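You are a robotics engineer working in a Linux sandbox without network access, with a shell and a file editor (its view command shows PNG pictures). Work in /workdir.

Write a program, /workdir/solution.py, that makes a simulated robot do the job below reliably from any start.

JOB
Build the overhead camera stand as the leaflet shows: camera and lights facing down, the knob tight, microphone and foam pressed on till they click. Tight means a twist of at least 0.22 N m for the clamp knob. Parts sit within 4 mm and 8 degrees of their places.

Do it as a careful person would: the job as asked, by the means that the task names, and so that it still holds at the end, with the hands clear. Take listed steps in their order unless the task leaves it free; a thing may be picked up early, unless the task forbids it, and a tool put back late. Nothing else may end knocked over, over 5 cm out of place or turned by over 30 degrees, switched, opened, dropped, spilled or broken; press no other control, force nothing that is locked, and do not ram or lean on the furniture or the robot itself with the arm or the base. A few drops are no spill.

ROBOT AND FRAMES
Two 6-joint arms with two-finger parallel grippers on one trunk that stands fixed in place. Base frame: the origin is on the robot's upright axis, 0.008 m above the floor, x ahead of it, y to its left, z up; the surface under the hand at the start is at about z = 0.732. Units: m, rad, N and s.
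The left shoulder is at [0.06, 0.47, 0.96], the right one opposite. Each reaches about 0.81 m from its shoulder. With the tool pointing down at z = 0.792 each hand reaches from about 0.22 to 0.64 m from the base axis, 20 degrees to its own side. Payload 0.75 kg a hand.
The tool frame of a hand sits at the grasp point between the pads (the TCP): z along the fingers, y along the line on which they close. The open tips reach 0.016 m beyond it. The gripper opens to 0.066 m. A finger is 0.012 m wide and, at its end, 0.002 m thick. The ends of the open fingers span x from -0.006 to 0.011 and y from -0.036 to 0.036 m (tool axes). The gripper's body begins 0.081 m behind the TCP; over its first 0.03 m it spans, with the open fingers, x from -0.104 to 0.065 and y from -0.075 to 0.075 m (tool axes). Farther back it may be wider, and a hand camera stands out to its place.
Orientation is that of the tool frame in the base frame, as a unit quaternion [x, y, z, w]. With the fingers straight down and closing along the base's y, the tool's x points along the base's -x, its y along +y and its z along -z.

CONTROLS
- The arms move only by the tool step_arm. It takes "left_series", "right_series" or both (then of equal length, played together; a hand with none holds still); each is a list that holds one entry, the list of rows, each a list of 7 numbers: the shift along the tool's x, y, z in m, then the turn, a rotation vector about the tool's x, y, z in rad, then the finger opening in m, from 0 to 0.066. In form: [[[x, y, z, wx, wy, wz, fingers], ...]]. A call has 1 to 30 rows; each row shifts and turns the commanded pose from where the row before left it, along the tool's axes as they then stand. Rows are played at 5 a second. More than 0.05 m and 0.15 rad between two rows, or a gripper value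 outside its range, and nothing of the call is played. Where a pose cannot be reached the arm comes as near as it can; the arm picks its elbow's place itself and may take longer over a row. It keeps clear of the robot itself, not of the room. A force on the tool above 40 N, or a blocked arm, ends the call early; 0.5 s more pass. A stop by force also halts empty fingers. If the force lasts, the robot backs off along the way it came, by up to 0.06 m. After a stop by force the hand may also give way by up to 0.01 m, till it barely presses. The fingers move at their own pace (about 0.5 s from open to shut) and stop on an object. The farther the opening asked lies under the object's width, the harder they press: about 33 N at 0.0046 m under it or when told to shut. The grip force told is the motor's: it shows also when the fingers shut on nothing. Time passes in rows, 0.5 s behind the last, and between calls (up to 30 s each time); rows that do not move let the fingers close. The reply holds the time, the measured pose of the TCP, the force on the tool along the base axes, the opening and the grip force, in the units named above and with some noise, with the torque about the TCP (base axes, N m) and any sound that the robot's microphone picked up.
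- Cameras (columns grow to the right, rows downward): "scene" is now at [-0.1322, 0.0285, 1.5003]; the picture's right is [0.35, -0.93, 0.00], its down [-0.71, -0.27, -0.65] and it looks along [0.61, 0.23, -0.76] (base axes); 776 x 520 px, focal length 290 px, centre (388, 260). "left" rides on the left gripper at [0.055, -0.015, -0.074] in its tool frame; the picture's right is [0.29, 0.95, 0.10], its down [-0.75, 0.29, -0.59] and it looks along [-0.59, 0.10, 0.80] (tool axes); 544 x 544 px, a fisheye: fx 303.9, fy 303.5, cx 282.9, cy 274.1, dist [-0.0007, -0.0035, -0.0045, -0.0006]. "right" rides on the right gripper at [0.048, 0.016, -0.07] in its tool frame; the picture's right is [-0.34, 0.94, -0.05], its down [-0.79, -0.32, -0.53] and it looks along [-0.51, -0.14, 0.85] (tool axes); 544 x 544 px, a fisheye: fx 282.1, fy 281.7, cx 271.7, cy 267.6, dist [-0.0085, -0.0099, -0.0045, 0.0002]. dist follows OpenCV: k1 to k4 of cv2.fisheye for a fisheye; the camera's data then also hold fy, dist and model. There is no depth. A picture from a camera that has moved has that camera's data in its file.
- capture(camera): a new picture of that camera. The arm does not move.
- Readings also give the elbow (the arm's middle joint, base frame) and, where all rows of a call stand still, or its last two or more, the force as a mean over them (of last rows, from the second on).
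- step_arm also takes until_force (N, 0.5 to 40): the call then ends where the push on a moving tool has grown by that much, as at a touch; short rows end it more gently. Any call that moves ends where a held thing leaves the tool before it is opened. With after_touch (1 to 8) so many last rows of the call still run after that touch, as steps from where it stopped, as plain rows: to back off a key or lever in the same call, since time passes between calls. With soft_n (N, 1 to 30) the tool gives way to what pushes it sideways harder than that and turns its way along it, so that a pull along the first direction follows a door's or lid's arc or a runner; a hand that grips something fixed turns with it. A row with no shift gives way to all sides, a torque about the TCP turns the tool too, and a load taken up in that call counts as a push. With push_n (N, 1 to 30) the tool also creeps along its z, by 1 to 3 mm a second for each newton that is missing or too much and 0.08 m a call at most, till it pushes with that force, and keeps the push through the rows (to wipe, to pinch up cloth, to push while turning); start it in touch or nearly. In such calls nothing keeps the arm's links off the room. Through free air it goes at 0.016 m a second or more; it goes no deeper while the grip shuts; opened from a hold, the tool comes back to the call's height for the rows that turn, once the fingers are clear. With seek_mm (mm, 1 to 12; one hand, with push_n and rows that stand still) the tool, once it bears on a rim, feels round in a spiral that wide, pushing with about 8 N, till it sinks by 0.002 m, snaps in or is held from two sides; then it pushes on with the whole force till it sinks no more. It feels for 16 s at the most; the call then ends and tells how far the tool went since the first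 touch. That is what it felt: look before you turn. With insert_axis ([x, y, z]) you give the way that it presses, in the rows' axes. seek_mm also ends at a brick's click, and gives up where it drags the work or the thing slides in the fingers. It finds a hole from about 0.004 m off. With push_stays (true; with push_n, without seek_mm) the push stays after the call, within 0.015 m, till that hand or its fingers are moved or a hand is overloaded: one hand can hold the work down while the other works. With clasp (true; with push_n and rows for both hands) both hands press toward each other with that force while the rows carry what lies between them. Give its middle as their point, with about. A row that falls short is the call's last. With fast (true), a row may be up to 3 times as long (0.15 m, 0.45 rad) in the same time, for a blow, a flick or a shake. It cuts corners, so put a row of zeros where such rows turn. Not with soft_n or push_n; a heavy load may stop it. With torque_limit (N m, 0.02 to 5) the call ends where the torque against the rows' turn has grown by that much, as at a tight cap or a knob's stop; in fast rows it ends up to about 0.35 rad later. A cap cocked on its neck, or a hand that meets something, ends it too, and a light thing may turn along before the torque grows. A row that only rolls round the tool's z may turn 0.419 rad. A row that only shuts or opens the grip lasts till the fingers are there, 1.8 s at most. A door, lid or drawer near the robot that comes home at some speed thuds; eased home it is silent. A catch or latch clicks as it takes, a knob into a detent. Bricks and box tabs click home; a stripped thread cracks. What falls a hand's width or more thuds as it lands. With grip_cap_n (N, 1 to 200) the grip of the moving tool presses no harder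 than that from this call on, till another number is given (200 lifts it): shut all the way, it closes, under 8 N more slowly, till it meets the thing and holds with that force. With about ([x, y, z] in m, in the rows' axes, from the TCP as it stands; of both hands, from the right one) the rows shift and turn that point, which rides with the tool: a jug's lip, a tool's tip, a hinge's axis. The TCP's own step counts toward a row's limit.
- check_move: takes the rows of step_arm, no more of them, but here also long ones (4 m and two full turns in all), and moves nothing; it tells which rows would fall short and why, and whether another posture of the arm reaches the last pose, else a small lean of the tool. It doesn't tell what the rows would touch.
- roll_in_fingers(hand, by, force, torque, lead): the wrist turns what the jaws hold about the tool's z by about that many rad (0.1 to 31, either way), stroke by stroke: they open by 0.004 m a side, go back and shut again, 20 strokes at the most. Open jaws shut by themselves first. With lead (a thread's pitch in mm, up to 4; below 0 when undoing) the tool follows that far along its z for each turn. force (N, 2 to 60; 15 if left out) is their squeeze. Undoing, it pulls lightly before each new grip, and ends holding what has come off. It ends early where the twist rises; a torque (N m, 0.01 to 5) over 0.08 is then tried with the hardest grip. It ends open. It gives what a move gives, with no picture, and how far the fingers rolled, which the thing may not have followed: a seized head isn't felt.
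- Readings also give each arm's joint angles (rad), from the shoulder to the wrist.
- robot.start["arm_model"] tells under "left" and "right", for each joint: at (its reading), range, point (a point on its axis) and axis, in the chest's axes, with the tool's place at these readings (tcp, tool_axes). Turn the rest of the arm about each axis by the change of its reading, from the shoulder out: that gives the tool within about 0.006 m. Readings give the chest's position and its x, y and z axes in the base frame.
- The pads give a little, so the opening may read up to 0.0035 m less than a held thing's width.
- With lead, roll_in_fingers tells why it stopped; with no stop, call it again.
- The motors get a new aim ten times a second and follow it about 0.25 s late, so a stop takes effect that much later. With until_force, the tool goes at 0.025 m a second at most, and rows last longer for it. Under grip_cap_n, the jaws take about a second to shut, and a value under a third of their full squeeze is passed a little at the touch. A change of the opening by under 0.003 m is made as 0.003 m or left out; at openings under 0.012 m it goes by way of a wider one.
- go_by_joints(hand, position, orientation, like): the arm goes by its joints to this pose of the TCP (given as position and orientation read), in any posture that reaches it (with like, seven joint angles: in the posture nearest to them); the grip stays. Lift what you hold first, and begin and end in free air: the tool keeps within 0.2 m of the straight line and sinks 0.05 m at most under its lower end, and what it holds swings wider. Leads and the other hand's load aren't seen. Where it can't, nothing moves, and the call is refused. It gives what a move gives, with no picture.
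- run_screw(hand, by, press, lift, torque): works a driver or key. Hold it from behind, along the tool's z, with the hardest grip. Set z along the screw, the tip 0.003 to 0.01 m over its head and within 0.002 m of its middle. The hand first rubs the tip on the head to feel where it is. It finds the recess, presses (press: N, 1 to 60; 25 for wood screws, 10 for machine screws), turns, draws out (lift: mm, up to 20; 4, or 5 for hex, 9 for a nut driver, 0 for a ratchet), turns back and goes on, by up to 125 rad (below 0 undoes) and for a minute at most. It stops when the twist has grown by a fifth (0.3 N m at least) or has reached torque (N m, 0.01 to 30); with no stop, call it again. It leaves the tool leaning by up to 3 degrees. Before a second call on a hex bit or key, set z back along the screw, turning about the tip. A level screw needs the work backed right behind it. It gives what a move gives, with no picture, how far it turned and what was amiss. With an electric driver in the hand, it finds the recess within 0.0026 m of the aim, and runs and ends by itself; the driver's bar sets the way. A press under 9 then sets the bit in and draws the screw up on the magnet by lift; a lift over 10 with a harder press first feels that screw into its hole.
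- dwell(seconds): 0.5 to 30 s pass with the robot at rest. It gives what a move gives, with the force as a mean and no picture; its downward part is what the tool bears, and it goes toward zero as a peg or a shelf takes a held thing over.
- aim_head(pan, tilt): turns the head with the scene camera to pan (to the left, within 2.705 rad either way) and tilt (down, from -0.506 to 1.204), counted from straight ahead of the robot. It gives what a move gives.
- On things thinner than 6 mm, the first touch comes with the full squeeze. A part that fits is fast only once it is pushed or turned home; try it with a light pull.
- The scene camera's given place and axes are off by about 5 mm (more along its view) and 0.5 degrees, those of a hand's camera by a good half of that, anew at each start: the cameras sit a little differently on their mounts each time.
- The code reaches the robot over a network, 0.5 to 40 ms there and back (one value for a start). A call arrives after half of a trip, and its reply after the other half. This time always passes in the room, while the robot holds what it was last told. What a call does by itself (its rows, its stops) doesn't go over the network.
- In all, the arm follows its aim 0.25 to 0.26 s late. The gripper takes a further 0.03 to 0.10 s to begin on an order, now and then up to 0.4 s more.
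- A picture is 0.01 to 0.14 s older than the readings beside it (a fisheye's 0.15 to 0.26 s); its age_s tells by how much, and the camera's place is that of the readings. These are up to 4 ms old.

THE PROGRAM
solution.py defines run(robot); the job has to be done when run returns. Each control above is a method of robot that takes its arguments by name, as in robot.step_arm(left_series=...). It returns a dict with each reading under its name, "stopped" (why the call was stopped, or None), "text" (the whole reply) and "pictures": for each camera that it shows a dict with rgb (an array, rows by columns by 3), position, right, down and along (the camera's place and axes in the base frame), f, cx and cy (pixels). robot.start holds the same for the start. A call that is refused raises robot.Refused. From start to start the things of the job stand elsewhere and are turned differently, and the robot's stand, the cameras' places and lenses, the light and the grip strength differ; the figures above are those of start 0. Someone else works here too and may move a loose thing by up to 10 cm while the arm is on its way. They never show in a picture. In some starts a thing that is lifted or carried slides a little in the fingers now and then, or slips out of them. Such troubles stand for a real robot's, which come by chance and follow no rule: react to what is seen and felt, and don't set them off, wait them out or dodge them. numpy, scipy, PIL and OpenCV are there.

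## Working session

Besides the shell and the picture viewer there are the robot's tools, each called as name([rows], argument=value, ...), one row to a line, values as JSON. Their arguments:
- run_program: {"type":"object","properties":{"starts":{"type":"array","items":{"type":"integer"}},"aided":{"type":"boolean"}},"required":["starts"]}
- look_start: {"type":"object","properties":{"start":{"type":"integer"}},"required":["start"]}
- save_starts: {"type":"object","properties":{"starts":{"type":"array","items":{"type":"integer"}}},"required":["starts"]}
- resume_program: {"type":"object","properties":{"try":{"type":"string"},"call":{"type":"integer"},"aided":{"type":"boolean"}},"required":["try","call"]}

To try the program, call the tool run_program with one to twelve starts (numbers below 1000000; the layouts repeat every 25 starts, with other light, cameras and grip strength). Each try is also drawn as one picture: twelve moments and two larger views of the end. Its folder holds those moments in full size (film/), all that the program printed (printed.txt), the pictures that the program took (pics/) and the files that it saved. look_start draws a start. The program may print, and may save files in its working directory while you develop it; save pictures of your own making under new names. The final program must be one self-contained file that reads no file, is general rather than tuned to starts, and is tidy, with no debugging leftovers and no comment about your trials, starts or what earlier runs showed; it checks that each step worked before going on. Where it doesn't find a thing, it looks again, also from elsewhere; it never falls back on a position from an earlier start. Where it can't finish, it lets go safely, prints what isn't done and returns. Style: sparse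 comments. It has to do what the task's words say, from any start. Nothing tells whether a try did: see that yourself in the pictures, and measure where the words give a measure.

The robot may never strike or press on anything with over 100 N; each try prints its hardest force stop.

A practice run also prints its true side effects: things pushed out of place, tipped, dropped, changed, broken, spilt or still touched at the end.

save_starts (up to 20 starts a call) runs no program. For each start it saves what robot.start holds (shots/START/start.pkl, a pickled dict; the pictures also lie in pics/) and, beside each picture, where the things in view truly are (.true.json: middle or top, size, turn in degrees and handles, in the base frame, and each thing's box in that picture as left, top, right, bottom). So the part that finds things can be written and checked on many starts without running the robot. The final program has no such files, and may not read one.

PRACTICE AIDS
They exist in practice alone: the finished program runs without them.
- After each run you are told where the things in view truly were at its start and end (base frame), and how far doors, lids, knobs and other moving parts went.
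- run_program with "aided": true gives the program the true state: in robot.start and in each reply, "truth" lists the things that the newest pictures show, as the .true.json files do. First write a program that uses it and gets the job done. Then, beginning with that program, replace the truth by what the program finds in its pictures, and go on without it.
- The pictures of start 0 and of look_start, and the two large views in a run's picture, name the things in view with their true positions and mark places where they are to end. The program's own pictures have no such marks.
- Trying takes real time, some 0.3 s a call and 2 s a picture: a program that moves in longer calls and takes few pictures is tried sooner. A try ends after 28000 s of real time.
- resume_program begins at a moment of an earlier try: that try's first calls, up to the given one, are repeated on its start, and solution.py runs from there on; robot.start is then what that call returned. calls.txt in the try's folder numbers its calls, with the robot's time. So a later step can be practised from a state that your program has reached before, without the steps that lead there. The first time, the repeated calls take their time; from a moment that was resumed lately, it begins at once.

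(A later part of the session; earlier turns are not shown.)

```bash
cd /workdir && cat src/j_build.py
```

```text
# ---------------------------------------------------------------- handling parts

TILTS = (-24, -16, -8, 8, 16, 24)


class Handler(Scout):
    """Plans the grasps for a part, picks it up, keeps an eye on it and puts it down."""

    def misfit(self, thing, spin=np.eye(4)):
        """How far a part is beside its seat, above it and turned against it."""
        seat, T = self.seat(thing) @ spin, thing.pose
        D = inv(seat) @ T @ inv(thing.nearest(seat)) @ seat
        return norm(D[:2, 3]), D[2, 3], norm(rotvec(D[:3, :3])) if thing.kind.keyed else angle(D[:3, 2], Z)

    def engaged(self, thing):
        """How far the part has to rise to be clear of its seat."""
        aside, above, _ = self.misfit(thing)
        return max(0, thing.kind.heights[0] * self.world.scale - above) if aside < 0.015 and above > -0.01 else 0

    def goals(self, thing):
        """The places at which a part may be let go: in its seat, or with one edge in it if it then tips home."""
        (rise, _, drop), seat, points = thing.kind.heights * self.world.scale, self.seat(thing), thing.shape.points
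        places = [Place(thing, seat @ S, rise, drop) for S in spins(24)[:4 if thing.kind.sides == 6 else 1]]
        for tilt in TILTS if thing.kind.tips else ():
            R = rot(tilt * DEG * X)
            T = seat @ turned(np.eye(4), R, points[(points @ R[2]).argmin()])
            places.append(Place(thing, T, rise, rise * abs(tilt) / 45, 2 + abs(tilt) / 10))
        return places

    def stops(self, thing, rests):
        """Free places on the base and the board where a part can be put down and gripped anew."""
        space, places = Space(self.world, self.arms[0], [thing], alone=True), []
        on_base = np.array([(x, y, 12) for x in (-60, 0, 60) for y in (-75, -120)]) * self.world.scale * MM
        on_board = [(x, y, 0) for x in np.arange(-0.3, 0.31, 0.02) for y in np.linspace(-0.115, 0.115, 11)]
        spots = np.vstack([apply(self.base.pose, on_base), apply(self.board.pose, on_board)])
        spots = spots[space.clearance(spots[:, None] + 0.025 * Z, 0) > 0.022]
        costs = 3.1 - 12 * sum(space.clearance(spots[:, None] + height * Z, 0) for height in (0.06, 0.15, 0.22))
        costs += 4 * norm(spots[:, :2] - [0.4, 0], axis=1) + ramp(apply(inv(self.board.pose), spots)[:, 1], -0.03, -0.13)
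        out_of_reach = np.max([norm((spots - arm.shoulder[:3, 3])[:, :2], axis=1) - 0.6 for arm in self.arms], 0).clip(0)
        corners = load_balls(thing, np.eye(4))[:, :3]
        for R in rests:
            count = 1 if abs(R[2, 2]) > 0.99 and not thing.kind.sides else 9
            for T in thing.around(np.zeros(3), spins(count)[:, :3, :3] @ R):
                T = moved(T, spots - apply(T, thing.shape.points)[:, 2].min() * Z)
                outline = apply(T, corners[::1 + len(corners) // 60])
                outline[..., 2] = spots[:, 2:] + 0.012
                free = np.where(space.clearance(outline, 0) > 0.0105, costs, np.inf)
                chosen = {*spread_out(spots, free, *((4, 0.12) if count > 1 else (30, 0.055))),
                          *spread_out(spots, free + 40 * out_of_reach, 3, 0.055)}
                places += [Place(thing, T[i], cost=costs[i]) for i in chosen]
        return places

    def plan(self, thing):
        """The stances that bring a part from where it is to its seat, if there are any."""
        def uprightness(R):
            return (R @ thing.twins[:, :3, :3])[:, 2, 2].max()

        rests, stops = sorted(thing.rests, key=lambda R: -round(uprightness(R), 1)), []
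        rests = rests[:1] + [R for R in rests[1:] if uprightness(R) > -0.5 and uprightness(thing.pose[:3, :3]) < 0.8]
        for rough, enough in ((False, 12), (False, 30), (True, np.inf)):
            planner = Planner(self.world, thing, self.goals(thing), stops, self.engaged(thing), rough)
            if planner.solve() < enough:
                break
            stops = stops or self.stops(thing, rests)
        log("plan", thing.name, [(s.arm.name, s.T[:3, 3], "lean %.0f" % (angle((s.T @ s.grasp.T)[:3, 2], -Z) / DEG), "w %.0f" % (s.grasp.width / MM), round(float(s.cost), 1)) for s in planner.stances])
        return planner.stances

    def examine(self, thing):
        """Makes sure from close by how a loose part lies, and looks for it again if it is gone."""
        distance = 0.14 + 0.7 * thing.shape.radius
        for count, (elevation, side) in enumerate(((65, 0.7), (45, -0.7), (75, -0.7), (50, 0.7))):
            if not self.find([thing]):
                break
            view = self.look(thing.middle, distance, elevation=elevation * DEG)
            self.scan(view, thing)
            if self.recognise(view, thing, thing.middle, 0.025, [thing.pose], 0.47):
                bearing = heading(thing.middle - view.pose[:3, 3]) + side
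                view = self.look(thing.middle, distance, elevation=(110 - elevation) * DEG, bearing=bearing)
                self.scan(view, thing)
                if self.track(view, thing) is not False and (count == 3 or not self.disputed(view, thing)):
                    return True
            self.world.forget(thing)
            self.scan(view)
        return False

    def approach(self, stance, T):
        self.park(self.other(stance.arm))
        self.go(stance.arm, stance.arm.joints(T, stance.q), spread=False)

    def grip(self, thing, stance):
        world, arm, grasp = self.world, stance.arm, stance.grasp

        def aim(back):
            return thing.pose @ thing.twins[stance.twin] @ grasp.T @ pose(p=-back * Z)

        thing.tried.append(grasp.T)
        thing.clicked = False
        arm.set_fingers(stance.opening)
        self.approach(stance, aim(2.2 * stance.hover))
        seen = []
        for back in (stance.hover, 0):
            world.loosen(thing, doubt_of(1.5 * MM, 0.015))
            seen.append(self.track(world.capture(arm), thing))
            if seen[-1] is False and not any(seen):
                raise Trouble(f"the {thing.name} isn't where it was")
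            arm.glide(aim(back))
        if not any(arm.settle(aim(0), PINCH, 0.7 * k * MM, k * MM, 0.015 * k, 4) for k in (1, 2.5)):
            raise Trouble(f"the fingers don't get round the {thing.name}")
        log_arm(arm, "at part", arm.error(aim(0), PINCH) * 1000)
        if self.engaged(thing):
            arm.set_fingers(0, force=5)
        arm.set_fingers(0)
        log_arm(arm, "closed", grasp.width * 1000)
        if not (0.3 if thing.kind.soft or not grasp.firm else 0.78) * grasp.width < arm.width < grasp.width + 3 * MM:
            raise Trouble(f"the fingers didn't close well on the {thing.name}")
        thing.trail.append(np.r_[thing.middle[:2], world.table_height + 0.02])
        world.put(thing, thing.pose, doubt_of(1.5 * MM, 0.03), arm)
        arm.grasp, arm.gripped = grasp, arm.width

    def lift(self, thing, height):
        arm, engaged = thing.parent, self.engaged(thing)
        arm.glide(moved(arm.pose, (engaged + height) * (self.seat(thing)[:3, 2] if engaged else Z)), free=not engaged)
        self.check_hold(thing)

    def check_hold(self, thing):
        """Sights a part in the fingers, where it may have slid or turned, and returns the view."""
        world, arm = self.world, thing.parent
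        view, slid = world.capture(arm), arm.width < 0.75 * arm.gripped
        if arm.width < 2 * MM:
            raise Trouble(f"the {thing.name} slipped out")
        world.loosen(thing, doubt_of(0.6 * MM, 0.015), apply(inv(thing.local), PINCH))
        slides, swings = np.arange(0, thing.shape.radius, 0.015) if slid else [0], np.r_[0, np.linspace(-1.6, 1.6, 16)]
        self.track(view, thing, [turned(thing.pose @ pose(p=-slide * Z), rot(a * arm.pose[:3, 1]), arm.pinch)
                                 for slide in slides for a in swings])
        if slid:
            arm.gripped, arm.grasp.firm = arm.width, False
            raise Trouble(f"the {thing.name} slid in the fingers")
        closing = thing.local[1, :3]
        square = unit(closing.round() if thing.kind.keyed else closing * [1, 1, 0])
        if arm.grasp.firm and angle(square, closing) < 0.2:
            information = np.pad(np.eye(3) - np.outer(closing, closing), (3, 0)) / 0.02 ** 2
            world.pin(thing, np.r_[0, 0, 0, np.cross(square, closing)], information)
        return view

    def lower(self, thing, aim, goal, stride, force=5):
        """Lowers a held part step by step to the goal, or till it bears on something, and returns its height."""
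        arm, wanted = thing.parent, np.inf
        while (height := -arm.error(aim(0), thing.local[:3, 3])[2]) > goal and not thing.clicked:
            if height > wanted and (arm.force[2] > force or height - wanted > (1.5 + force) * MM):
                break
            wanted = wanted - 2.5 * MM if height > wanted + 3 * MM else min(wanted - 2 * MM, max(height - stride, goal - MM))
            arm.glide(aim(wanted), 0.03, free=False)
            log_arm(arm, "h %.1f" % (wanted / MM), arm.error(aim(wanted), thing.local[:3, 3]) * 1000)
        return height

    def release(self, thing, stance, T, parent=None):
        arm = stance.arm
        arm.relax()
        self.world.put(thing, T, doubt_of(1.5 * MM, 0.025), parent)
        arm.set_fingers(stance.opening)
        arm.glide(arm.pose @ pose(p=-2.2 * stance.hover * Z))

    def set_down(self, thing, stance):
        def aim(height):
            return moved(stance.T, height * Z) @ inv(thing.local)

        self.approach(stance, aim(stance.hover))
        self.scan(self.check_hold(thing))
        self.keep_to(stance, aim(stance.hover))
        self.lower(thing, aim, -1.5 * MM, 8 * MM, 3.5)
        self.release(thing, stance, thing.pose)

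    def keep_to(self, stance, T):
        """Goes to an aim that was corrected by sight, unless it has changed too much for the plan to hold."""
        error = stance.arm.error(T, PINCH)
        if norm(error[:3]) > 0.03 or norm(error[3:]) > 0.15:
            raise Trouble(f"the {stance.arm.held.name} or its place has shifted")
        stance.arm.glide(T)

    def put_aside(self, thing, places=()):
        """Puts a held part down at one of the places, or without them wherever it can be done."""
        thing.parent.grasp.firm = True
        for rests in (thing.rests, [(DOWN @ thing.local)[:3, :3]]):
            planner = Planner(self.world, thing, places or self.stops(thing, rests))
            if planner.solve() < np.inf:
                return self.set_down(thing, planner.stances[0])
        raise Trouble(f"there is no room to put the {thing.name} down")

    def recover(self):
        """Brings the hands into free air after a mishap, and finds out what they still hold."""
        for arm in self.arms:
            thing, arm.intent = arm.held, []
            with contextlib.suppress(Trouble):
                arm.resync()
                if thing:
                    aside, above, _ = self.misfit(thing)
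                    rise, mouth, _ = thing.kind.heights
                    if aside < 0.015 and -0.01 < above < (mouth - 4 * MM if arm.width > 2 * MM else rise + 0.02):
                        self.world.put(thing, thing.pose, doubt_of(2 * MM, 0.03), self.carrier(thing))
                    elif arm.width <= 2 * MM:
                        self.world.forget(thing)
                if not arm.held and not arm.opening:
                    arm.set_fingers(arm.width + 0.01)
                cramped = Space(self.world, arm).around_arm(arm.q) < 8 * MM
                if arm.held:
                    self.lift(thing, 0.012 * cramped)
                elif cramped:
                    arm.glide(arm.pose @ pose(p=-0.025 * Z))


# ---------------------------------------------------------------- building

LOOSE = ["battery", "weight", "camera", "first light", "second light"]
STEPS = [["post"], ["yoke"], ["spacer"], ["boom"], ["washer"], ["knob"], LOOSE, ["microphone"], ["foam"]]
PROBES = np.vstack([np.zeros((3, 3)), 0.7 * spins(6)[[0, 2, 4, 1, 3, 5], :3, 0], 1.4 * spins(12)[1::2, :3, 0]]) * MM
THREAD = 1.25 * MM / (2 * np.pi)
TIGHT = 0.4


class Insertion:
    """Sights a held part over its seat with both hands' cameras, feels it in, lets go and checks it."""

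    def __init__(self, builder, thing, stance):
        self.builder, self.world, self.thing, self.stance, self.arm = builder, builder.world, thing, stance, stance.arm
        self.rise, self.drop, self.mouth = stance.place.rise, stance.place.drop, thing.kind.heights[1] * self.world.scale
        self.spin, self.aside, self.cameras = inv(builder.seat(thing)) @ stance.place.T, np.zeros(3), [self.arm]
        self.world.put(thing, thing.pose @ inv(thing.twins[stance.twin]), doubt_of(MM, 0.02), self.arm)

    def aim(self, height):
        return self.builder.seat(self.thing) @ pose(p=self.aside + height * Z) @ self.spin @ inv(self.thing.local)

    def lower(self, goal, stride, force):
        return self.builder.lower(self.thing, self.aim, goal, stride, force)

    def watch(self):
        """Brings the other hand's camera to see the seat from a new side."""
        arm, other, last = self.arm, self.builder.other(self.arm), self.cameras[-1]
        point = apply(self.builder.seat(self.thing), self.mouth * Z)
        arm.intent = [arm.joints(T, arm.q) for T in (self.aim(self.rise / 2), self.aim(0), self.aim(0) @ pose(p=-0.045 * Z))]
        with contextlib.suppress(Trouble):
            self.builder.position(other, point, 0.13, elevation=25 * DEG, across=unit(point - last.eye(last.q)[:3, 3]))
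            self.cameras = [arm, other]
        arm.intent = []

    def sight(self, needed=True):
        builder, thing = self.builder, self.thing
        builder.unsettle()
        seen = builder.sight_stand(builder.check_hold(thing))
        for view in map(self.world.capture, self.cameras[1:]):
            seen += builder.sight_stand(view)
            builder.track(view, thing)
        if True not in seen and (needed or False in seen):
            builder.find_stand()
            raise Trouble("the stand isn't where it was")

    def sunk_below(self, height):
        self.builder.sight_stand(self.builder.check_hold(self.thing))
        aside, above, askew = self.builder.misfit(self.thing, self.spin)
        log("   entered %.1f %.1f %.1f" % (aside / MM, above / MM, askew / DEG))
        return above < height and aside < 3 * MM and askew < 5 * DEG

    def enter(self, level):
        """Probes round the aim till the part sinks past a level at which it may catch."""
        thing, arm, rim = self.thing, self.arm, level
        stiff = thing.kind.clicks or thing is self.builder.knob
        for count, self.aside in enumerate(PROBES):
            self.builder.keep_to(self.stance, self.aim(rim + 4 * MM))
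            if count % 3 == 2:
                self.watch()
            self.sight()
            self.builder.keep_to(self.stance, self.aim(rim + 2.5 * MM))
            arm.settle(self.aim(rim + 2 * MM), thing.local[:3, 3], (0.35 if level == self.mouth else 1) * MM, 1.5 * MM, 0.01)
            log_arm(arm, "over %.1f" % (rim / MM), self.aside * 1000, arm.error(self.aim(rim + 2 * MM), thing.local[:3, 3]) * 1000)
            height = self.lower(rim - 2.7 * MM, 4 * MM, 8 if stiff else 5)
            if thing.clicked or height < rim - 1.9 * MM and self.sunk_below(rim - 1.7 * MM):
                if level > self.mouth:
                    return
                self.lower(self.drop + 2 * MM, 12 * MM, 7)
                self.lower(self.drop - 0.7 * MM, 3 * MM, 3.5)
                if stiff or self.sunk_below(max(0.6 * (level + self.drop), level - 0.01)):
                    return
            rim = np.clip(height, rim, level + 1.5 * MM)
            arm.glide(moved(arm.pose, 6 * MM * Z), free=False)
        raise Trouble(f"the {thing.name} doesn't go in")

    def carry_out(self):
        builder, thing, stance = self.builder, self.thing, self.stance
        builder.approach(stance, self.aim(self.rise + stance.hover))
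        self.sight(needed=False)
        for height in (stance.hover, 8 * MM):
            builder.keep_to(stance, self.aim(self.rise + height))
        self.watch()
        for level in sorted({self.rise, self.mouth}, reverse=True):
            self.enter(level)
        if thing.kind.clicks:
            builder.press(thing, 3 * MM)
        rest = builder.misfit(thing)[1] if thing is builder.knob else 0
        T = builder.seat(thing) @ moved(turn(2, heading(self.spin[:3, 0])), rest * Z)
        builder.release(thing, stance, T, builder.carrier(thing))
        builder.inspect(thing, self.cameras)


class Builder(Handler):
    def __init__(self, robot):
        super().__init__(robot)
        self.knob, self.done = self.things["knob"], []

    def unsettle(self):
        """Allows for what a touch may have done to the stand."""
        self.world.loosen(self.base, doubt_of([MM, MM, 0], [0, 0, 0.008]))
        for thing in self.stand()[1:]:
            self.world.loosen(thing, doubt_of(0.15 * MM, [0.003, 0.003, 0.012]), np.zeros(3))
            change = gap(thing.pose, thing.nearest(self.seat(thing)))
            if thing.name in self.done and norm(change[:3]) < 3 * MM:
                self.world.pin(thing, change, doubt_of(1 / (0.6 * MM), 0))

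    def sight_stand(self, view, leave_out=None):
        return [self.track(view, thing) for thing in self.stand() if thing is not leave_out]

    def find_stand(self):
        for distance in (0.26, 0.36):
            view = self.look(self.base.middle, distance, elevation=45 * DEG)
            if self.recognise(view, self.base, self.base.middle, 0.11, [self.base.pose], 0.5) or self.spot_base(view):
                return

    def seated(self, thing):
        aside, above, askew = self.misfit(thing)
        log("  misfit", thing.name, "%.1f %.1f %.1f" % (aside / MM, above / MM, askew / DEG))
        return aside < 3 * MM and -4 * MM < above < (11.5 if thing is self.knob else 2.4) * MM and askew < 6 * DEG

    def placed(self, thing):
        return thing in self.stand() and self.seated(thing)

    def inspect(self, thing, cameras=()):
        """Looks at a part from two sides, and tells whether it sits in its place."""
        def views():
            yield from map(self.world.capture, cameras)
            for arm, elevation in zip(self.arms * 2, (35, 35, 65, 65)):
                with contextlib.suppress(Trouble):
                    yield self.look(thing.middle, 0.14 + 0.5 * thing.shape.radius, [arm], elevation=elevation * DEG)

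        heights, seen = np.arange(0, thing.kind.heights[0] + 0.01, 0.012), []
        for view in views():
            self.unsettle()
            self.sight_stand(view, thing)
            seen.append(self.track(view, thing, [thing.pose, *moved(self.seat(thing), heights[:, None] * Z)]))
            if seen.count(True) > 1 and self.seated(thing):
                return True
        if True not in seen and (False in seen or thing.name not in self.done):
            self.world.forget(thing)
        return self.placed(thing)

    def locate(self, thing):
        """Looks for a part on the table, and then at its seat."""
        if self.examine(thing) and not self.seated(thing):
            return
        self.world.put(thing, thing.pose if thing.known else self.seat(thing), doubt_of(2 * MM, 0.03), self.carrier(thing))
        self.inspect(thing)

    def press(self, thing, slide):
        """Presses a held part home, harder and harder till it clicks."""
        for force in thing.parent.push(() if thing.clicked else range(3, 40, 3)):
            log_arm(thing.parent, "press", np.array(self.misfit(thing)) * 1000)
            aside, above, _ = self.misfit(thing)
            if thing.clicked or force > 31:
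                return
            if aside > 6 * MM or above < -slide:
                raise Trouble(f"the {thing.name} gives way without a click")

    def advance(self, thing):
        """Takes a part one move nearer to its seat."""
        if thing.parent not in self.arms:
            stances, unpressed = self.plan(thing), self.placed(thing)
            if not stances:
                raise Trouble("no grasp brings it to its place")
            self.grip(thing, stances[0])
            if unpressed:
                self.press(thing, 8 * MM)
                self.release(thing, stances[0], thing.pose, self.carrier(thing))
                return self.inspect(thing)
            self.lift(thing, stances[0].hover)
            log("   in hand vs plan", gap(inv(thing.twins[stances[0].twin] @ stances[0].grasp.T), thing.local) * 1000)
        stances = self.plan(thing)
        if not stances:
            self.put_aside(thing)
        elif len(stances) > 1:
            self.set_down(thing, stances[0])
        else:
            Insertion(self, thing, stances[0]).carry_out()

    def mount(self, thing):
        """Brings a part to its seat, and starts over from wherever a mishap leaves it."""
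        reason, patience, retries = "it didn't stay in its place", 14, 0
        while not (self.placed(thing) and thing.clicked >= thing.kind.clicks):
            if patience <= 0:
                raise Trouble(f"the {thing.name} isn't mounted: {reason}")
            patience -= 1
            log_checkpoint(self, thing.name)
            retries = retries + 1 if thing.parent in self.arms else 0
            try:
                if retries == 2:
                    self.put_aside(thing)
                if not (thing.known and thing.parent):
                    self.locate(thing)
                if thing.known:
                    self.advance(thing)
                else:
                    reason, patience = "it can't be found", patience - 6
            except Trouble as trouble:
                reason = str(trouble)
                log("TROUBLE", reason)
                thing.tried += 2 * thing.tried[-1:]
                self.recover()
                if thing in self.stand():
                    self.inspect(thing)

    def clear_front(self):
        """Takes parts out of the gap between the robot and the stand, before the yoke and the boom narrow it."""
        yoke, boom = self.things["yoke"], self.things["boom"]
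        overhang = np.vstack([apply(self.seat(part), part.shape.edges[:, :3]) for part in (yoke, boom)])

        def width_at(point):
            return norm((overhang - point)[:, :2], axis=1).min() - depth_in([DECK], point[None])[0]

        for thing in 2 * [part for part in self.parts if part is not yoke and part.parent is None]:
            try:
                if thing.known and width_at(thing.middle) < 0.15 and self.examine(thing):
                    log_checkpoint(self, "clear " + thing.name)
                    places = [place for place in self.stops(thing, thing.rests) if width_at(place.T[:3, 3]) > 0.3]
                    planner = Planner(self.world, thing, places)
                    if planner.solve() < np.inf:
                        self.grip(thing, planner.stances[0])
                        self.lift(thing, planner.stances[0].hover)
                        self.put_aside(thing, places)
            except Trouble:
                log("TROUBLE in clearing")
                self.recover()
                self.withdraw()

    def plan_strokes(self):
        """The arm, grasp and headings with which the knob turns the farthest in one go."""
        best, centre = (0, None), pose(p=self.knob.pose[:3, 3])
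        for arm, lean in itertools.product(self.arms, np.arange(-60, 61, 10) * DEG):
            grasp = pose(p=14 * MM * self.world.scale * Z) @ turn(1, lean) @ DOWN @ pose(p=-PINCH)
            yaws = np.arange(6.3, -6.3, -0.1)
            tools = centre @ turn(2, yaws) @ grasp
            q = arm.postures(moved(tools, 0.012 * Z))[:, 0]
            good = (strain(q) < 4) & (Space(self.world, arm, [self.knob], alone=True).around_hand(tools, WIDEST) > 3 * MM)
            good[1:] &= abs(np.diff(q, axis=0)).max(1) < 0.25
            for run in np.split(np.arange(len(yaws)), np.flatnonzero(~good)):
                if len(run) > 5 and (worth := len(run) / (1 + 0.4 * strain(q[run[1:]]).mean() + abs(lean))) > best[0]:
                    best = worth, (arm, grasp, yaws[run[1:]], q[run[1:]])
        if not best[0]:
            raise Trouble("no hand can turn the knob")
        log("strokes", best[1][0].name, angle(best[1][1][:3, 2], -Z) / DEG, len(best[1][2]))
        return best[1]

    def stroke(self, arm, grasp, yaws, torques):
        """Grips the knob, turns it through the headings and tells whether it has come tight."""
        world, knob, post = self.world, self.knob, self.carrier(self.knob)

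        def aim(yaw, height=0.0):
            return pose(swing(Z, post.pose[:3, 2]), knob.pose[:3, 3] + height * Z) @ turn(2, yaw) @ grasp

        view = world.capture(arm)
        self.unsettle()
        self.sight_stand(view, knob)
        if not self.track(view, knob, knob.pose @ spins(24)[:4]) or not self.seated(knob):
            raise Trouble("the knob isn't where it was")
        arm.glide(aim(yaws[0]))
        arm.settle(aim(yaws[0]), PINCH, 0.7 * MM, 1.5 * MM, 0.015, 3)
        arm.set_fingers(0)
        log_arm(arm, "knob", arm.error(aim(yaws[0]), PINCH) * 1000)
        if not 0.024 < arm.width < 0.037:
            raise Trouble("the fingers didn't close well on the knob")
        at, rises = 0, [0]
        while at < len(yaws) - 1 and not (tight := rises[-1] > TIGHT or min(rises[-5:]) > 0.7 * TIGHT):
            at = min(at + (1 if rises[-1] > 0.15 else 4), len(yaws) - 1)
            arm.glide(aim(yaws[at], (yaws[at] - yaws[0]) * THREAD - 2 * MM), 0.06, free=False)
            torques.append((arm.torque + np.cross(arm.pose[:3, 3] - knob.middle, arm.force))[2])
            rises.append(torques[-1] - np.median(torques))
        log("   torques", np.median(torques), (np.array(rises) * 100).astype(int).tolist(), "F", arm.force * 1.0)
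        arm.relax()
        arm.set_fingers(WIDEST)
        swept = yaws[at] - yaws[0]
        world.put(knob, knob.pose @ moved(turn(2, swept), swept * THREAD * Z), doubt_of(0.6 * MM, [0.01, 0.01, 0.1]), post)
        arm.glide(aim(yaws[at], 0.012))
        if not tight:
            arm.travel(arm.postures(aim(yaws[at::-1], 0.012))[::-1][::5][::-1, 0])
        return tight

    def tighten(self):
        reason, torques = "it keeps turning", [0.07] * 5
        for _ in range(4):
            log_checkpoint(self, "tighten")
            try:
                arm, grasp, yaws, q = self.plan_strokes()
                self.park(self.other(arm))
                arm.set_fingers(WIDEST)
                self.go(arm, q[0])
                for _ in range(int(62 / np.ptp(yaws)) + 1):
                    if self.stroke(arm, grasp, yaws, torques):
                        if self.inspect(self.knob, [arm]) and self.misfit(self.knob)[1] < 3 * MM:
                            return
                        raise Trouble("it sticks before it is down")
            except Trouble as trouble:
                reason = str(trouble)
                log("TROUBLE", reason)
                self.recover()
                if not (self.knob.known and self.inspect(self.knob)):
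                    self.mount(self.knob)
        raise Trouble(f"the knob isn't tight: {reason}")

    def review(self):
        """Looks over the parts that merely lie in their seats, and marks those as undone that have left them."""
        self.park(*self.arms)
        for arm in self.arms:
            with contextlib.suppress(Trouble):
                self.position(arm, self.things["yoke"].middle, 0.22, elevation=35 * DEG)
        for thing in map(self.things.get, LOOSE):
            self.inspect(thing, self.arms)
            if not thing.known or (np.abs(self.misfit(thing)) > [5 * MM, 4 * MM, 8 * DEG]).any():
                self.done.remove(thing.name)

    def build(self):
        """Takes the leaflet's steps in their order."""
        sought = self.parts
        for steps in (STEPS[:-2], STEPS):
            for _ in range(3):
                pending = [self.things[name] for step in steps for name in step if name not in self.done]
                for thing in pending:
                    self.find(sought)
                    sought = [part for part in sought if part.known]
                    if thing.name == "yoke":
                        self.clear_front()
                    self.mount(thing)
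                    if thing is self.knob:
                        self.tighten()
                    self.done.append(thing.name)
                if pending:
                    self.review()
            if len(self.done) < sum(map(len, steps)):
                raise Trouble("parts keep leaving their seats")

    def withdraw(self):
        for arm in self.arms * 2:
            try:
                if arm.held:
                    self.put_aside(arm.held)
                self.park(arm)
            except Trouble:
                self.recover()


def run(robot):
    builder = Builder(robot)
    try:
        builder.prepare()
        builder.build()
    except Trouble as trouble:
        print(f"Stopped: {trouble}.")
    builder.withdraw()
    left = [name for step in STEPS for name in step if name not in builder.done]
    print("Not done: " + ", ".join(left) + "." if left else "The stand is built.")
```

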